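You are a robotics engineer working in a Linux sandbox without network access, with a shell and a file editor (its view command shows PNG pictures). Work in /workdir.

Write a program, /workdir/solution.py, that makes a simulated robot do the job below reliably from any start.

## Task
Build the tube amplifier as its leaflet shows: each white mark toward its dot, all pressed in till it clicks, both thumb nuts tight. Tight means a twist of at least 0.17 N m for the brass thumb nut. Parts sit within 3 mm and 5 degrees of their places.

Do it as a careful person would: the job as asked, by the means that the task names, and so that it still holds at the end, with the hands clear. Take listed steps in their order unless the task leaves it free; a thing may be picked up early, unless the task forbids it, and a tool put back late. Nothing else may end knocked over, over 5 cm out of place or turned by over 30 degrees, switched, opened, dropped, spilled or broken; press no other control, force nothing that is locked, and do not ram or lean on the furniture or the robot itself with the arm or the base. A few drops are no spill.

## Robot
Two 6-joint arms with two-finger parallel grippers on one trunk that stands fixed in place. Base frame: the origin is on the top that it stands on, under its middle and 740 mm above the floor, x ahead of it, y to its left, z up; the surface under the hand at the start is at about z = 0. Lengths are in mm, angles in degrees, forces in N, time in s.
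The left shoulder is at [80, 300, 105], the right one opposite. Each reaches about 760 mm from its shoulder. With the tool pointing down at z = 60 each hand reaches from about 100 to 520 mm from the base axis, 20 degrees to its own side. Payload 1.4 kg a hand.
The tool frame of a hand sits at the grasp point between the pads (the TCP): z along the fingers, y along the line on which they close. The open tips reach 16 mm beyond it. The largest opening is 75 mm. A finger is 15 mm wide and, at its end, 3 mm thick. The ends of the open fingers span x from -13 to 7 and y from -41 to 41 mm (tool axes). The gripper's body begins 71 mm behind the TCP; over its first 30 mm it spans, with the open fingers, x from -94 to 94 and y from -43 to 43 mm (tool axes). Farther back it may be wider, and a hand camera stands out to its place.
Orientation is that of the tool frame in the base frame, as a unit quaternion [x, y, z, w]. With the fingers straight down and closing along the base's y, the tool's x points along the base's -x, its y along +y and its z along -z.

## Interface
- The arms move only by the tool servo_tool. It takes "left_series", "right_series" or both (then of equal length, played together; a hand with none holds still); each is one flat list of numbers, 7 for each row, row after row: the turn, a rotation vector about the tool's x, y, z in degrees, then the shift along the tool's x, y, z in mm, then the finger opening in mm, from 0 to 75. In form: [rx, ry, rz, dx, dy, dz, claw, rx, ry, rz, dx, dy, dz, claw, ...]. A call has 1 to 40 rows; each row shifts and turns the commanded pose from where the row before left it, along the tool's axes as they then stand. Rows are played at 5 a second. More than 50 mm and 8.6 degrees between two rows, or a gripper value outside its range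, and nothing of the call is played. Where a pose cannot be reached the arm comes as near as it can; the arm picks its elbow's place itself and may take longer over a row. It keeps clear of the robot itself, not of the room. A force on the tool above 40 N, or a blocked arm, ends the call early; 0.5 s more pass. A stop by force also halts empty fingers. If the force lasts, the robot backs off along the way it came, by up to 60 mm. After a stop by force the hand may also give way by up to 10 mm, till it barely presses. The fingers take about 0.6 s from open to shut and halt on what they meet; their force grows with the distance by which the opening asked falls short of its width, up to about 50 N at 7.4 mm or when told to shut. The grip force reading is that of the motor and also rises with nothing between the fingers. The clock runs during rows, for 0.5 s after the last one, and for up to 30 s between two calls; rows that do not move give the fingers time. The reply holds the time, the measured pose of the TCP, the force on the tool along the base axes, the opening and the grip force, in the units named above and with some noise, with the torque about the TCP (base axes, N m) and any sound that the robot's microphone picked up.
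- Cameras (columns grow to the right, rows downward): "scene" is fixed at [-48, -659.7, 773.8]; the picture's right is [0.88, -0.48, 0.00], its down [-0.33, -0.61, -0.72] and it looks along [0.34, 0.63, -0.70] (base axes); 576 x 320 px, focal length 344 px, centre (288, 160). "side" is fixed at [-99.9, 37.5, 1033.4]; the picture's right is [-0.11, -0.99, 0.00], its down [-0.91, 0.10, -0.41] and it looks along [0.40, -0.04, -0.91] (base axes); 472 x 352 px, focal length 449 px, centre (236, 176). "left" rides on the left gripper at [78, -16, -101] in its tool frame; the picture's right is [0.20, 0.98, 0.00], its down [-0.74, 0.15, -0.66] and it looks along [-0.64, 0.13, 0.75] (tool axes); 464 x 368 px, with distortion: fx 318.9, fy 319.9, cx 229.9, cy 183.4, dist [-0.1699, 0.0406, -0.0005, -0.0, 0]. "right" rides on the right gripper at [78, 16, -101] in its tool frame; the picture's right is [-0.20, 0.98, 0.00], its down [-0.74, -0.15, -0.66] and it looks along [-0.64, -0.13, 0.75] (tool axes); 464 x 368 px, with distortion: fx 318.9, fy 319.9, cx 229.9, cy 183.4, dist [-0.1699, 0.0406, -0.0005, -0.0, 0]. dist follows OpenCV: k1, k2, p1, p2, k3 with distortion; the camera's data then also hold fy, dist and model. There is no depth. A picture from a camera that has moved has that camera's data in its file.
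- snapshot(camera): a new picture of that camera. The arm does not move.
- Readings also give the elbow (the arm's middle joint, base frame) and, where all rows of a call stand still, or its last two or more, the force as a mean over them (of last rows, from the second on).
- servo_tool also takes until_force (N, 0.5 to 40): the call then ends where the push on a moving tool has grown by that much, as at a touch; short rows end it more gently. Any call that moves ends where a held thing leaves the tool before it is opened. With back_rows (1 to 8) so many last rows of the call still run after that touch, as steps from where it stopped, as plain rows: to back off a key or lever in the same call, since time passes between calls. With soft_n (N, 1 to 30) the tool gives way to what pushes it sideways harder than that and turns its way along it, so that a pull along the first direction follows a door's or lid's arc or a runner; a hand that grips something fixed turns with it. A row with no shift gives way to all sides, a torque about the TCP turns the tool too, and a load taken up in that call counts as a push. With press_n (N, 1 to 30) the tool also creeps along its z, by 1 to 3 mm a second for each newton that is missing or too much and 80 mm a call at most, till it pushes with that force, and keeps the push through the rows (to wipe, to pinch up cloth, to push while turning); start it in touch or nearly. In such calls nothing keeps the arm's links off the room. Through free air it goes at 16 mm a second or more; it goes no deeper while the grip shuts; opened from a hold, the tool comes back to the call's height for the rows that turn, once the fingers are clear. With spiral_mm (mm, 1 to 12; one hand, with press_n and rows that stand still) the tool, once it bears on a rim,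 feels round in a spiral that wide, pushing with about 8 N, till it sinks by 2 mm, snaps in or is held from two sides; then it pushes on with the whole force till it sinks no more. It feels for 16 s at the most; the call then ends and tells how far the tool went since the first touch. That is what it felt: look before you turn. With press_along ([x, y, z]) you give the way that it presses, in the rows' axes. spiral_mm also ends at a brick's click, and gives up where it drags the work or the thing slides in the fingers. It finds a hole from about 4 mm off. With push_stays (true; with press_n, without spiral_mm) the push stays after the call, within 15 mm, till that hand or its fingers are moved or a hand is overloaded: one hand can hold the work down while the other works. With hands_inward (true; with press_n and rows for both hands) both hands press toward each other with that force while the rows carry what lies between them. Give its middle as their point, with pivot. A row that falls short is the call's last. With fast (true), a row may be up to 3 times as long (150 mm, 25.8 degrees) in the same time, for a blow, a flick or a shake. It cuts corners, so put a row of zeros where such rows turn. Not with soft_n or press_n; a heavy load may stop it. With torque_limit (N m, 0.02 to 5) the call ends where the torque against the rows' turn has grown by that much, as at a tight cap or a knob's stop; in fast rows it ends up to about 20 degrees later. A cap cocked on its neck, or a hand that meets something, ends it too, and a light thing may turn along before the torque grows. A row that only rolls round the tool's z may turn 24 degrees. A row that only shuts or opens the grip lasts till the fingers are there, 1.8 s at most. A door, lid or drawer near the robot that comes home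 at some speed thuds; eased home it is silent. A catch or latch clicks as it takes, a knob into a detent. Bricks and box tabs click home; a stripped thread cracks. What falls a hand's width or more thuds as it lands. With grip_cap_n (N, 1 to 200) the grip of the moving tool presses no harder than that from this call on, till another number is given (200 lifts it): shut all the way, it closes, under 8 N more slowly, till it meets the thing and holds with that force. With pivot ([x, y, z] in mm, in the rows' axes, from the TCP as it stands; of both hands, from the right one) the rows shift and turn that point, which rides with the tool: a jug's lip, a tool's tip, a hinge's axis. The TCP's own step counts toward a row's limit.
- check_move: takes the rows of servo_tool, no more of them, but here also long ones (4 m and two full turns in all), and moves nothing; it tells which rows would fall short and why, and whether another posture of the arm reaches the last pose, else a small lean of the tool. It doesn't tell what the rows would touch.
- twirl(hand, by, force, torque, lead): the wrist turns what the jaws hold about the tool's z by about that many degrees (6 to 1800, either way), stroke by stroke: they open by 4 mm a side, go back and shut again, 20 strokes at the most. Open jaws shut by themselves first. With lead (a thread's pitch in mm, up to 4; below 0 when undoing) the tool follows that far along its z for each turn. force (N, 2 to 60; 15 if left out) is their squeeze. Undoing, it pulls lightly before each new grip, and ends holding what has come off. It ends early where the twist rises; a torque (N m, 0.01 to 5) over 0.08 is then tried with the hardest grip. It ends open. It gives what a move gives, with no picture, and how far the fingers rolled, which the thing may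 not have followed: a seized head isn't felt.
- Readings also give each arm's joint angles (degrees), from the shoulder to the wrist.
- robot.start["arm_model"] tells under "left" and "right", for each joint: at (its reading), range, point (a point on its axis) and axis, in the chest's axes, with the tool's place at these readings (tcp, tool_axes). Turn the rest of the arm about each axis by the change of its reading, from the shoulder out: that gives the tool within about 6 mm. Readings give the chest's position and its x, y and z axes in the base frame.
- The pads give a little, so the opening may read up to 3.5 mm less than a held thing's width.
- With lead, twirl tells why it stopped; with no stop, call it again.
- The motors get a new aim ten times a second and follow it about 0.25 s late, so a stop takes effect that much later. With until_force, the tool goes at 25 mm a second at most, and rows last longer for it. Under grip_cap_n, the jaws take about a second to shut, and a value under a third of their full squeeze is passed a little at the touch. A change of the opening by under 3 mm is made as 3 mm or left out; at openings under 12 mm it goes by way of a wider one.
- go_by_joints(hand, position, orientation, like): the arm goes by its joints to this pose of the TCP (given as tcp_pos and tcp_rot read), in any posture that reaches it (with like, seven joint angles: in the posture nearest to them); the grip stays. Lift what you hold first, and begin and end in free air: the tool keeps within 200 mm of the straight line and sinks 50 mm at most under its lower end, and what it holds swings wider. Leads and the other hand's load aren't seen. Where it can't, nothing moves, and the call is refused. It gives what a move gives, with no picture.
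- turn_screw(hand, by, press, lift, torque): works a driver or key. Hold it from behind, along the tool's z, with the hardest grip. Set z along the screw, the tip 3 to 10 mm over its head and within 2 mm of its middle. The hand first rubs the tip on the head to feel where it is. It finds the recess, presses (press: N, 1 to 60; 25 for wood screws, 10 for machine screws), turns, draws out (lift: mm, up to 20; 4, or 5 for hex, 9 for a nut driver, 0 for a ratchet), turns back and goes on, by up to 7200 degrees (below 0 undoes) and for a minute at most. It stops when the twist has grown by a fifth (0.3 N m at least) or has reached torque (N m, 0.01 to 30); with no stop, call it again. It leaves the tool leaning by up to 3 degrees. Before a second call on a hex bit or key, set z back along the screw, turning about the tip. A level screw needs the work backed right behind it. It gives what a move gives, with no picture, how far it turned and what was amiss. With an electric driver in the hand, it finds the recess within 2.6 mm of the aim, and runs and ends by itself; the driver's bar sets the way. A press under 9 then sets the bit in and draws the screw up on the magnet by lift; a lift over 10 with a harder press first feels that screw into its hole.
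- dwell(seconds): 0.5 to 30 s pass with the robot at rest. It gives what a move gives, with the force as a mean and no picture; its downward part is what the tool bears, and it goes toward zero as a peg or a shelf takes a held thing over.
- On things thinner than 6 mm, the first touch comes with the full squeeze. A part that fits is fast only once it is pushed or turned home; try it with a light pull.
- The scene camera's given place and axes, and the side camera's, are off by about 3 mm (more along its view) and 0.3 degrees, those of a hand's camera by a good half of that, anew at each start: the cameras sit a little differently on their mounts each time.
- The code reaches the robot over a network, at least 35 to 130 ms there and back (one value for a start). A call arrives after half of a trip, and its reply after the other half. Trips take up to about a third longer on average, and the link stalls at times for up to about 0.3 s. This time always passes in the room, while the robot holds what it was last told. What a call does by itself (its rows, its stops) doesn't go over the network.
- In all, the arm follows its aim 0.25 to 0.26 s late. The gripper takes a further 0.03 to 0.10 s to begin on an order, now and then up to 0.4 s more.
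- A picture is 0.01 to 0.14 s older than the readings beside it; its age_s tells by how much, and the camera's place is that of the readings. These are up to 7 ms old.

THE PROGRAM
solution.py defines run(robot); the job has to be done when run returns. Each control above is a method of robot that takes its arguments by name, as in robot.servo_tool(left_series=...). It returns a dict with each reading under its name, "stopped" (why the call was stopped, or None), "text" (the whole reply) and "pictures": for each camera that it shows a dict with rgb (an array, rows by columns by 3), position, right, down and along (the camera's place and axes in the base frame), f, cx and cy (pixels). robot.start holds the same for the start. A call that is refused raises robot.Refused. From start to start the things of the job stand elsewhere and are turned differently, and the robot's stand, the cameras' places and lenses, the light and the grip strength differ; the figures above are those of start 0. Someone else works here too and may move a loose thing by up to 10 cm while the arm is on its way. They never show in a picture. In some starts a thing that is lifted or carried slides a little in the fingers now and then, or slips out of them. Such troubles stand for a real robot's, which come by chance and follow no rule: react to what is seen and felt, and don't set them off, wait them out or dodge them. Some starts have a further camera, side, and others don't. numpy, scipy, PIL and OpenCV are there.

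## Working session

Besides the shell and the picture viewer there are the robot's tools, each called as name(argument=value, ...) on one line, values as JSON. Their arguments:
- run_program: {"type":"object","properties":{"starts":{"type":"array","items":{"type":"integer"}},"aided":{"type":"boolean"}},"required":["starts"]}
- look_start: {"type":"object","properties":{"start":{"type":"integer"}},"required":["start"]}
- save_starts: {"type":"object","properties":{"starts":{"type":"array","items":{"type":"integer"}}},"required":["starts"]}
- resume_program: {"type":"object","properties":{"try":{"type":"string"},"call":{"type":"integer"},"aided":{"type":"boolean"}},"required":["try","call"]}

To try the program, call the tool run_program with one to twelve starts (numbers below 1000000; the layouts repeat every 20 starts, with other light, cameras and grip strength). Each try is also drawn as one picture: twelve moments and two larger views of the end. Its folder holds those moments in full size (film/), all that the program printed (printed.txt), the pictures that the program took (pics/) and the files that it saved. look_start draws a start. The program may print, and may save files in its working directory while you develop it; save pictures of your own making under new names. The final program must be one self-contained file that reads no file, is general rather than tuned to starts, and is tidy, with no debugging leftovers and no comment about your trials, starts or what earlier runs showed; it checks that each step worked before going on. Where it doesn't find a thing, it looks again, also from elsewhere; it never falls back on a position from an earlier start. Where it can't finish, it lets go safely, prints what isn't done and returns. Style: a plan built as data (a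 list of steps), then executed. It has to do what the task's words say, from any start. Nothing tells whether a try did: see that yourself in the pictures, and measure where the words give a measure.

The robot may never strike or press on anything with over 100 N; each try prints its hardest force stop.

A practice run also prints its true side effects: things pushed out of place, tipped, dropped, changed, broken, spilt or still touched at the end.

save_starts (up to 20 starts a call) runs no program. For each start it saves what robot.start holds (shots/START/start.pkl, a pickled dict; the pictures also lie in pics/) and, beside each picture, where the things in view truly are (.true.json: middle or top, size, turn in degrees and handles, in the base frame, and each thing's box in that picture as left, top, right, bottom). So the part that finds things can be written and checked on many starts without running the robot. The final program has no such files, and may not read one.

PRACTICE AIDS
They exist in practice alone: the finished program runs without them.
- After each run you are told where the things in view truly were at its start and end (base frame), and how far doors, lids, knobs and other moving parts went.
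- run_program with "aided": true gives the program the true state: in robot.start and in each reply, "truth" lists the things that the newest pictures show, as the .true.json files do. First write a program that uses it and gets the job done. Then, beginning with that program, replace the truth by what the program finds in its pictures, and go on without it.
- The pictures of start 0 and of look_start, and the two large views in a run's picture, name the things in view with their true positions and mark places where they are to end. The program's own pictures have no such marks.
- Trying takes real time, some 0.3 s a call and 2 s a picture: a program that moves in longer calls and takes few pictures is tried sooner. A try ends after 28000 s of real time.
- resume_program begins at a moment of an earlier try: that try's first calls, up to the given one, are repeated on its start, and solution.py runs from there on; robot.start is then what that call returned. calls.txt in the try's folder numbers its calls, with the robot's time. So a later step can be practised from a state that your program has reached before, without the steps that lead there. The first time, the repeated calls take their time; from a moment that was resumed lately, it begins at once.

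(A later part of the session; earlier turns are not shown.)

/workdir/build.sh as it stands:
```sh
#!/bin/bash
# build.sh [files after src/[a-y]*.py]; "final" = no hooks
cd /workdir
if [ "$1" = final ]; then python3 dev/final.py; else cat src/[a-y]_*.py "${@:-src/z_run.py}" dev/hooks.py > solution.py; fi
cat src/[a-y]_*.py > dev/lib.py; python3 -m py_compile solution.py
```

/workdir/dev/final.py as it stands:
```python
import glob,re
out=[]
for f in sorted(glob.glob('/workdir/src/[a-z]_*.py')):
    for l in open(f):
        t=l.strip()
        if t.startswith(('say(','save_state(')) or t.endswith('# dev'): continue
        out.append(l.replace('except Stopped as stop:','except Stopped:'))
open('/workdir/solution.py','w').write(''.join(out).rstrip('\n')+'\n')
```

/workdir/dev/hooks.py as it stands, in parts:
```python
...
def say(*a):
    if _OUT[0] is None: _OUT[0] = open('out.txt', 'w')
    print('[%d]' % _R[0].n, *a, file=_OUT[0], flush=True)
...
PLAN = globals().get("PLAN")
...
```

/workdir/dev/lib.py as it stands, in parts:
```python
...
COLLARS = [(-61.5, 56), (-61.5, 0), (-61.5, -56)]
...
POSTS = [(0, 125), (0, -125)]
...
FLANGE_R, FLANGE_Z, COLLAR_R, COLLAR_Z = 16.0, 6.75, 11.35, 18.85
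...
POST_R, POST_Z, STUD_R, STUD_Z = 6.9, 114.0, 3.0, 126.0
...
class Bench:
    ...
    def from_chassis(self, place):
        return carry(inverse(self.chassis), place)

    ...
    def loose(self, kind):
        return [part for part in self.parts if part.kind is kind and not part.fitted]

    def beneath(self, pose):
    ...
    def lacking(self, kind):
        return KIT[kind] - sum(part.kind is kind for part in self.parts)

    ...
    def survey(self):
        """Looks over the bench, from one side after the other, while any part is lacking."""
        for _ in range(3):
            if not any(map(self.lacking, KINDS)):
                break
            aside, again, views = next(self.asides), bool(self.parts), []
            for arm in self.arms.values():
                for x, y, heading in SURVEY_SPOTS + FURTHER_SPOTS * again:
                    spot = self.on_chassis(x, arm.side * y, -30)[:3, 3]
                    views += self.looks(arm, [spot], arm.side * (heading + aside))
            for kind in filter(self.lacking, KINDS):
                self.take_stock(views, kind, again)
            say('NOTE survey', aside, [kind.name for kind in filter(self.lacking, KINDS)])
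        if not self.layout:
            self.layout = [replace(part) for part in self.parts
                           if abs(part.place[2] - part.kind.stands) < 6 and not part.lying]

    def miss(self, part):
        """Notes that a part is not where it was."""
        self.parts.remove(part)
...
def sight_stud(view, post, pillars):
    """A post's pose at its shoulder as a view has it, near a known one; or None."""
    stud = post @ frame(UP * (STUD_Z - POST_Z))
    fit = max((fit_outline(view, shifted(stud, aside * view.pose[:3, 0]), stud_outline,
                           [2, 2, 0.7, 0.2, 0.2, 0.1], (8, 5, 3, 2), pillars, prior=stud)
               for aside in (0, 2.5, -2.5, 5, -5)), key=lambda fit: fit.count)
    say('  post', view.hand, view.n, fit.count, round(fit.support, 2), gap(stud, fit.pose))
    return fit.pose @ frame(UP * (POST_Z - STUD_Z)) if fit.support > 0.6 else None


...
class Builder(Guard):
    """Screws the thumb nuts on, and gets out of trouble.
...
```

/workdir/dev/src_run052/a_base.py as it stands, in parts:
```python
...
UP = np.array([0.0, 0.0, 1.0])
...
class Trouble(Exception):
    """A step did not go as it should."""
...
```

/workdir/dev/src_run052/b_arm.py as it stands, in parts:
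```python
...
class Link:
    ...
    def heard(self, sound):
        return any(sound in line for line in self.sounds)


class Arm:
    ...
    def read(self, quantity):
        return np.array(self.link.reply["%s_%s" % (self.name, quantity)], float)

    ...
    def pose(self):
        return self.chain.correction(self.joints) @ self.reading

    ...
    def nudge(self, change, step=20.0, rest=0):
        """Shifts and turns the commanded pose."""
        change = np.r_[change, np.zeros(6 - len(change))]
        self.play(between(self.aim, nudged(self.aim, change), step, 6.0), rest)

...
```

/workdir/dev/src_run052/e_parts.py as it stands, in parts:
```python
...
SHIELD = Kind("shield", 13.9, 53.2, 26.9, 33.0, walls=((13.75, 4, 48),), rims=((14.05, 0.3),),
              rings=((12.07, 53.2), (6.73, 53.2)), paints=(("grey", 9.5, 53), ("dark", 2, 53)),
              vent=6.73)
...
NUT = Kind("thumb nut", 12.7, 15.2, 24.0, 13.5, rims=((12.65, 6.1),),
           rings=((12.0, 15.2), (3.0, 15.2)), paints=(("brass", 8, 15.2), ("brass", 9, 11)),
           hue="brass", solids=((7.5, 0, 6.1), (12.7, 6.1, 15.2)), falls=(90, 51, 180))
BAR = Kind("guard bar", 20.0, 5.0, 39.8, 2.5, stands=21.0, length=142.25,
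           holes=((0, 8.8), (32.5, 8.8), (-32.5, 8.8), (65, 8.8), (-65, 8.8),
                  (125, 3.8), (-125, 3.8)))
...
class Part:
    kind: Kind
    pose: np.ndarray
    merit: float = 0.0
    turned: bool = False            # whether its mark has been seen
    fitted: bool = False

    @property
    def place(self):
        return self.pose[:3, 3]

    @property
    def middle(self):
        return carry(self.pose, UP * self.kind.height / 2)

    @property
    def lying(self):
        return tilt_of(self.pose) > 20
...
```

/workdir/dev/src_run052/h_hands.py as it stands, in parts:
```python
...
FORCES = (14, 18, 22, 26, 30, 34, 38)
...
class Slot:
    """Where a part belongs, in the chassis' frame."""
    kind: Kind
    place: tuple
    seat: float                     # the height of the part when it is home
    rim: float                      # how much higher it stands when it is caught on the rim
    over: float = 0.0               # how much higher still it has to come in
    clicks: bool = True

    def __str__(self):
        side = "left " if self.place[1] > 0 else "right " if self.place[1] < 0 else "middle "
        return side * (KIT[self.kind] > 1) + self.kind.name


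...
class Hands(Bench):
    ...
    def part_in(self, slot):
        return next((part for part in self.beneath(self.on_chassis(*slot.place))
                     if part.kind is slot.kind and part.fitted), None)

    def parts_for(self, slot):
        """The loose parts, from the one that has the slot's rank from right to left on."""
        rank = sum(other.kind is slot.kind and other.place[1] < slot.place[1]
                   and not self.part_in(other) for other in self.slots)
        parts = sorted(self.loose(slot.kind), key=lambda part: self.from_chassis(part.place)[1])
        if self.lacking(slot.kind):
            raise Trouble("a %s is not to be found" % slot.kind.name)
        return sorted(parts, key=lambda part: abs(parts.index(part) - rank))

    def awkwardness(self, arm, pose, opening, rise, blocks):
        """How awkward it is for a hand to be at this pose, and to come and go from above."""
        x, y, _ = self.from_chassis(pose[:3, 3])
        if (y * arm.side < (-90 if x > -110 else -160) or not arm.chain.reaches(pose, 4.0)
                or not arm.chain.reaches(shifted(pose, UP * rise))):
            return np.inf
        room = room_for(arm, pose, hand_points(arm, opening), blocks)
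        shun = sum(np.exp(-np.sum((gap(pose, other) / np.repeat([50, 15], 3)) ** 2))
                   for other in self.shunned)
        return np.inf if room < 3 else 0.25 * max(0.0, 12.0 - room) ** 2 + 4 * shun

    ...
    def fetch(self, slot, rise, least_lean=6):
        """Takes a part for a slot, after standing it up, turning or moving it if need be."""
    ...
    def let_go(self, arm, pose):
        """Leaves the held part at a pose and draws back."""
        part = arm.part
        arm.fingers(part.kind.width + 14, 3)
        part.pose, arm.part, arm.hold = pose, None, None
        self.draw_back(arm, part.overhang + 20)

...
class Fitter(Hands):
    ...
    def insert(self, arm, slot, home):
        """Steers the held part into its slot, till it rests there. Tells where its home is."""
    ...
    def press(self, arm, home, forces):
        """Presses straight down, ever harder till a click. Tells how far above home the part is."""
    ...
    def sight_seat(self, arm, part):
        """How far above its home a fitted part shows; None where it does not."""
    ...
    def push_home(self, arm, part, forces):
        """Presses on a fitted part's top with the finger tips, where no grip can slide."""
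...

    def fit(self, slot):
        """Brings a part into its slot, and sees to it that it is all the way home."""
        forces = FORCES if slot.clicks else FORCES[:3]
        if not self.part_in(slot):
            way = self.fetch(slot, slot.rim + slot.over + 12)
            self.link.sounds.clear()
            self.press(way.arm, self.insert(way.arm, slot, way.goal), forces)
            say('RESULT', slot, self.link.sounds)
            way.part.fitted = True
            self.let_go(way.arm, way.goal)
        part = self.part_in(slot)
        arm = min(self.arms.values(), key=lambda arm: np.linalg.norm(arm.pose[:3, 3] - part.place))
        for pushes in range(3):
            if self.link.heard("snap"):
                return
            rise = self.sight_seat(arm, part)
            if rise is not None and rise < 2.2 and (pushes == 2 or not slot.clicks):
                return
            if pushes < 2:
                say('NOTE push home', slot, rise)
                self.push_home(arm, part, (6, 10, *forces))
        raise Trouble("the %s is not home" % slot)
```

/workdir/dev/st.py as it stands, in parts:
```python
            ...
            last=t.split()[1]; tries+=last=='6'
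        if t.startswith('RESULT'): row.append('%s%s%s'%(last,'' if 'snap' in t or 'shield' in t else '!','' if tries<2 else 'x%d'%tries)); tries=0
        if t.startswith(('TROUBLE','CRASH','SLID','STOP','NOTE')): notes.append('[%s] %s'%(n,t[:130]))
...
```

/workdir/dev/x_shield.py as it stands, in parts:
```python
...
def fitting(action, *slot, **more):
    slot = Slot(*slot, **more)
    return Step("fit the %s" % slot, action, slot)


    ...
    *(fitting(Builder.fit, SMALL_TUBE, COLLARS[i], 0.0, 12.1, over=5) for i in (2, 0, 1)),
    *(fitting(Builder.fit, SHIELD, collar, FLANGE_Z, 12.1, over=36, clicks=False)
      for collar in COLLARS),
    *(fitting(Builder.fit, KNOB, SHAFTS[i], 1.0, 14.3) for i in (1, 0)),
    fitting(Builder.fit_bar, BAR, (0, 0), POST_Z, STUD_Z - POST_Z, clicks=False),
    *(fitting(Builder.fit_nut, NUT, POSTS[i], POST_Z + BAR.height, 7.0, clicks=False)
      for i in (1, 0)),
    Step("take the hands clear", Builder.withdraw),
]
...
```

View /workdir/v/a.png

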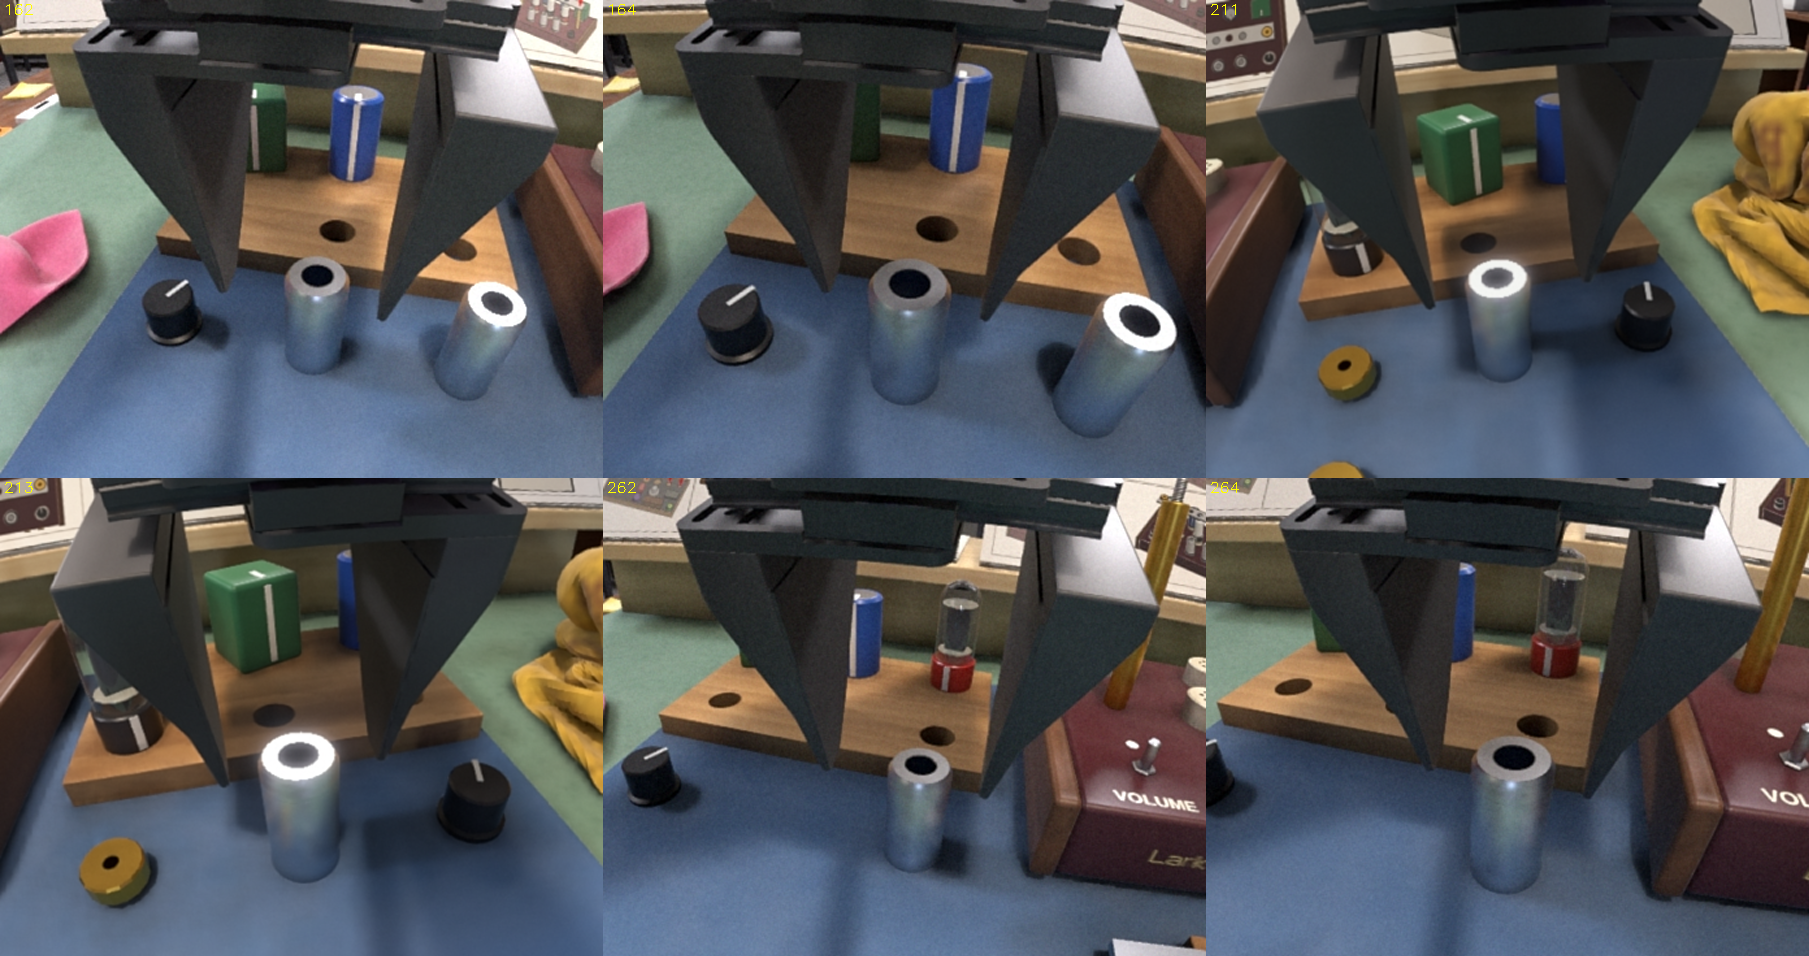

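```bash
cd /workdir && sed -n 1,20p src/a_base.py && ./p <<'E'
sub('e_parts','''    fitted: bool = False

''','''    fitted: bool = False
    rank: int = None                # its place among its kind, from the right, as first seen
    misfits: tuple = ()             # the slots in which it has not clicked

''')
sub('g_bench','''                           if abs(part.place[2] - part.kind.stands) < 6 and not part.lying]
''','''                           if abs(part.place[2] - part.kind.stands) < 6 and not part.lying]
            for part in self.parts:
                part.rank = self.loose(part.kind).index(part)
''')
sub('g_bench','''        return [part for part in self.parts if part.kind is kind and not part.fitted]
''','''        """The parts of a kind that are not fitted, from right to left."""
        return sorted((part for part in self.parts if part.kind is kind and not part.fitted),
                      key=lambda part: self.from_chassis(part.place)[1])
''')
sub('h_hands','''    clicks: bool = True

''','''    mate: int = None                # where not any part of the kind clicks: the rank to try first

''')
cut('h_hands','    def parts_for','    def awkwardness','''    def parts_for(self, slot):
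        """The loose parts that may go into a slot, from the most promising one on."""
        parts = self.loose(slot.kind)
        if self.lacking(slot.kind):
            raise Trouble("a %s is not to be found" % slot.kind.name)
        if slot.mate is not None:
            return [min(parts, key=lambda part: (
                slot in part.misfits, part.rank != slot.mate, part.rank is not None))]
        rank = sum(other.kind is slot.kind and other.place[1] < slot.place[1]
                   and not self.part_in(other) for other in self.slots)
        return sorted(parts, key=lambda part: abs(parts.index(part) - rank))

''')
s=open('/workdir/src/h_hands.py').read()
i=s.index('    def fit(self, slot):')
s=s[:i]+'''    def plug_in(self, slot):
        """Presses a part into a slot; one that does not click comes off if another one may."""
        clear = slot.rim + slot.over + 12
        way = self.fetch(slot, clear)
        arm, part = way.arm, way.part
        on_trial = (slot.mate is not None and slot not in part.misfits
                    and len(self.loose(slot.kind)) > 1)
        self.link.sounds.clear()
        self.press(arm, self.insert(arm, slot, way.goal), FORCES[:5] if on_trial else FORCES)
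        say('RESULT', slot, self.link.sounds, part.rank)
        if on_trial and not self.link.heard("snap"):
            part.misfits += (slot,)
            arm.nudge(UP * (clear + 8), step=5)
            raise Trouble("this %s does not click there" % slot.kind.name)
        part.fitted = True
        self.let_go(arm, way.goal)

    def fit(self, slot):
        """Brings a part into its slot, and sees to it that it is all the way home."""
        if not self.part_in(slot):
            self.plug_in(slot)
        part = self.part_in(slot)
        arm = min(self.arms.values(), key=lambda arm: np.linalg.norm(arm.pose[:3, 3] - part.place))
        for pushes in range(3):
            if self.link.heard("snap"):
                return
            rise = self.sight_seat(arm, part)
            if pushes < 2:
                say('NOTE push home', slot, rise)
                self.push_home(arm, part, (6, 10, *FORCES))
        if rise is None or rise > 2.2:
            raise Trouble("the %s is not home" % slot)
        print("the %s is down in its seat, but no click was heard" % slot)
'''
open('/workdir/src/h_hands.py','w').write(s)
sub('z_run','''    *(fitting(Builder.fit, SHIELD, collar, FLANGE_Z, 12.1, over=36, clicks=False)
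      for collar in COLLARS),
''','''    *(fitting(Builder.fit, SHIELD, COLLARS[i], FLANGE_Z, 12.1, over=36, mate=mate)
      for i, mate in ((2, 1), (1, 0), (0, 2))),
''')
sub('z_run','STUD_Z - POST_Z, clicks=False)','STUD_Z - POST_Z)')
sub('z_run','''    *(fitting(Builder.fit_nut, NUT, POSTS[i], POST_Z + BAR.height, 7.0, clicks=False)
      for i in (1, 0)),
''','''    *(fitting(Builder.fit_nut, NUT, POSTS[i], POST_Z + BAR.height, 7.0) for i in (1, 0)),
''')
E
grep -n "clicks" src/*.py; grep -n "loose(" src/*.py; grep -n "class Kind" -B2 -A3 src/e_parts.py; grep -n "class Part" -B2 src/e_parts.py; grep -n "def heard" -A8 src/*.py; grep -n "sounds" src/*.py; grep -n "def nudge" -A16 src/b_arm.py
```

```text
"""Builds the tube amplifier of the leaflet with two soft arms and their hand cameras.

The arms' readings are off by degrees, so each arm is first calibrated on the chassis, whose
shape is known. Every part is found by its outline, and steered into its place by a picture
that shows the part and the chassis together. Lengths are in mm, angles in degrees.
"""
import functools
import itertools
from dataclasses import dataclass, replace
from typing import Callable

import cv2
import numpy as np
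from scipy.sparse.csgraph import dijkstra
from scipy.spatial.transform import Rotation

UP = np.array([0.0, 0.0, 1.0])
HANDS = ("left", "right")


src/h_hands.py:8:# The forces in N with which a part is pressed till it clicks.
src/h_hands.py:23:    mate: int = None                # where not any part of the kind clicks: the rank to try first
src/g_bench.py:36:    def loose(self, kind):
src/g_bench.py:286:                part.rank = self.loose(part.kind).index(part)
src/h_hands.py:99:        parts = self.loose(slot.kind)
src/h_hands.py:592:                    and len(self.loose(slot.kind)) > 1)
2-
3-@dataclass(frozen=True, eq=False)
4:class Kind:
5-    """A part's shape, from the middle of its body's bottom, turned as it sits on the chassis."""
6-    name: str
7-    radius: float
185-
186-@dataclass(eq=False)
187:class Part:
src/b_arm.py:148:    def heard(self, sound):
src/b_arm.py-149-        return any(sound in line for line in self.sounds)
src/b_arm.py-150-
src/b_arm.py-151-
src/b_arm.py-152-class Arm:
src/b_arm.py-153-    """Moves one hand through true poses."""
src/b_arm.py-154-
src/b_arm.py-155-    OPEN = 75.0
src/b_arm.py-156-
src/b_arm.py:115:        self.robot, self.reply, self.sounds = robot, robot.start, []
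src/b_arm.py:119:        self.sounds += [line for line in reply["text"].splitlines() if line.startswith("heard")]
src/b_arm.py:149:        return any(sound in line for line in self.sounds)
src/h_hands.py:546:            say('  press', force, gap(home, arm.pose @ arm.hold), arm.read('contact_force'), self.link.sounds)
src/h_hands.py:593:        self.link.sounds.clear()
src/h_hands.py:595:        say('RESULT', slot, self.link.sounds, part.rank)
218:    def nudge(self, change, step=20.0, rest=0):
219-        """Shifts and turns the commanded pose."""
220-        change = np.r_[change, np.zeros(6 - len(change))]
221-        self.play(between(self.aim, nudged(self.aim, change), step, 6.0), rest)
222-
223-    def settle(self, pose, within=0.8, tries=5):
224-        """Works against the joints' friction till the hand is at the pose."""
225-        for _ in range(tries):
226-            miss = gap(self.pose, pose)
227-            there = np.linalg.norm(miss[:3]) < within and np.linalg.norm(miss[3:]) < 0.8
228-            if there or self.lag > 18:
229-                break
230-            self.nudge(miss * [0.8, 0.8, 0.6, 0.6, 0.6, 0.6])
231-
232-    def gives(self):
233-        """Whether what the hand holds follows a light pull upward."""
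234-        low = self.pose[2, 3]
```

```bash
cd /workdir && ./p <<'E'
s=open('/workdir/src/h_hands.py').read()
i=s.index('        for pushes in range(3):')
s=s[:i]+'''        for _ in range(2):
            if not self.link.heard("snap"):
                say('NOTE push home', slot)
                self.push_home(arm, part, (6, 10, *FORCES))
        if not self.link.heard("snap"):
            rise = self.sight_seat(arm, part)
            if rise is None or rise > 2.2:
                raise Trouble("the %s is not home" % slot)
            print("the %s is down in its seat, but no click was heard" % slot)
'''
open('/workdir/src/h_hands.py','w').write(s)
sub('h_hands',"mate: int = None                # where not any part of the kind clicks: the rank to try first","mate: int = None                # the rank to try first, if only one part of the kind clicks")
E
sed -i "s/ or 'shield' in t//" dev/st.py
sed -n 80,140p dev/hooks.py
```

```text
        import traceback; say('CRASH', traceback.format_exc())
    finally:
        _pickle.dump(_LOG, open('log.pkl', 'wb')); _pickle.dump(_JOINTS, open('joints.pkl', 'wb')); _pickle.dump(robot.start.get('truth'), open('truth0.pkl', 'wb')); say('real', round(_time.time() - t0), 'cpu', round(_time.process_time()))
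def nut_truth(c):
    ts = [t for t in _R[0].truth or [] if 'nut' in t['name'] and np.linalg.norm(np.array(t['centre']) - c) < 30]
    return ts and (ts[0]['centre'], ts[0]['yaw'], ts[0]['foot_top_z'])
# forced faults, chosen by the start's number
_ST = int(_os.getcwd().split('start')[-1]) if 'start' in _os.getcwd() else -1
_DONE = set()
def _once(key):
    if key in _DONE: return
    _DONE.add(key); raise Trouble('FORCED %s' % (key,))
if _ST // 1000 == 7:      # no hard press in the grip
    _press = Fitter.press
    def _press2(s, arm, home, forces): return _press(s, arm, home, (12,) if arm.part and forces[0] == 14 else forces)
    Fitter.press = _press2
if _ST // 1000 == 8:      # trouble with a part over its slot
    _lower = Hands.lower
    def _lower2(s, arm, home, *a, **k):
        who = _sys._getframe(1).f_code.co_name
        if who == 'insert' and arm.part.kind is RECTIFIER and 'doubt' not in _DONE: s.doubted = True; _DONE.add('doubt')
        if who in ('insert', 'start_nut'): _once(arm.part.kind.name)
        return _lower(s, arm, home, *a, **k)
    Hands.lower = _lower2
    _lb = Guard.lower_bar
    def _lb2(s, homes): _once('bar'); return _lb(s, homes)
    Guard.lower_bar = _lb2
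if _ST // 1000 == 9:      # trouble with a part in its slot
    _ins = Fitter.insert
    def _ins2(s, arm, slot, home):
        r = _ins(s, arm, slot, home); _once(slot.kind.name); return r
    Fitter.insert = _ins2
    _sn = Builder.start_nut
    def _sn2(s, arm, slot): _sn(s, arm, slot); _once('nut')
    Builder.start_nut = _sn2
    _wind = wind
    def wind(*a): _once('wind'); return _wind(*a)
    _pb = Guard.pick_bar
    def _pb2(s, bar):
        _pb(s, bar)
        if 'one' not in _DONE: s.arms['left'].fingers(60, 4); _once('one')
    Guard.pick_bar = _pb2
if _ST // 1000 == 6:      # let parts fall over on purpose
    _rng = np.random.default_rng(_ST); _K = [TRANSFORMER, CAPACITOR, POWER_TUBE, SMALL_TUBE, SHIELD, RECTIFIER, KNOB]
    _KS = [_K[(_ST + i) % 7] for i in (0, 2, 3)]
    ATTEMPTS = 5
    _travel = Bench.travel
    def _travel2(s, arm, goal, *a):
        kind = arm.part and arm.part.kind
        if kind in _KS and kind.name not in _DONE and _sys._getframe(1).f_code.co_name == 'approach':
            _DONE.add(kind.name); poses = [arm.pose]
            for p in route(arm, goal, hand_and_load(arm), s.blocks()): poses += between(poses[-1], p, 10, 5)
            k = int(_rng.uniform(0.02, 0.9) * len(poses)) + 1
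            arm.move(*poses[1:k + 1], rest=1); say('NOTE dropped', kind.name, (arm.pose @ arm.hold)[:3, 3])
            arm.fingers(kind.width + 10, 6); arm.fingers(0, 3); arm.move(*poses[k:], rest=1); return
        return _travel(s, arm, goal, *a)
    Bench.travel = _travel2
    PLAN = [p for p in PLAN if not p.slot or p.slot.kind not in (BAR, NUT)]
    _su = Hands.stand_up
    def _su2(s, part):
        def tr(): return [(t['name'][:8], t['centre'], t['tilt']) for t in _R[0].truth or [] if np.linalg.norm(np.array(t['centre']) - part.middle) < 30]
```

```bash
cd /workdir && cat >> dev/hooks.py <<'E'
if _ST // 100 == 58 and PLAN:      # wrong first guesses for the shields
    _W = [((2, 0), (1, 1), (0, 2)), ((2, 2), (1, 2), (0, 0)), ((0, 0), (1, 1), (2, 2))][_ST % 3]
    _i = next(i for i, p in enumerate(PLAN) if p.slot and p.slot.kind is SHIELD)
    PLAN[_i:_i + 3] = [fitting(Builder.fit, SHIELD, COLLARS[i], FLANGE_Z, 12.1, over=36, mate=m) for i, m in _W]
E
./build.sh
```

```text
(no output)
```

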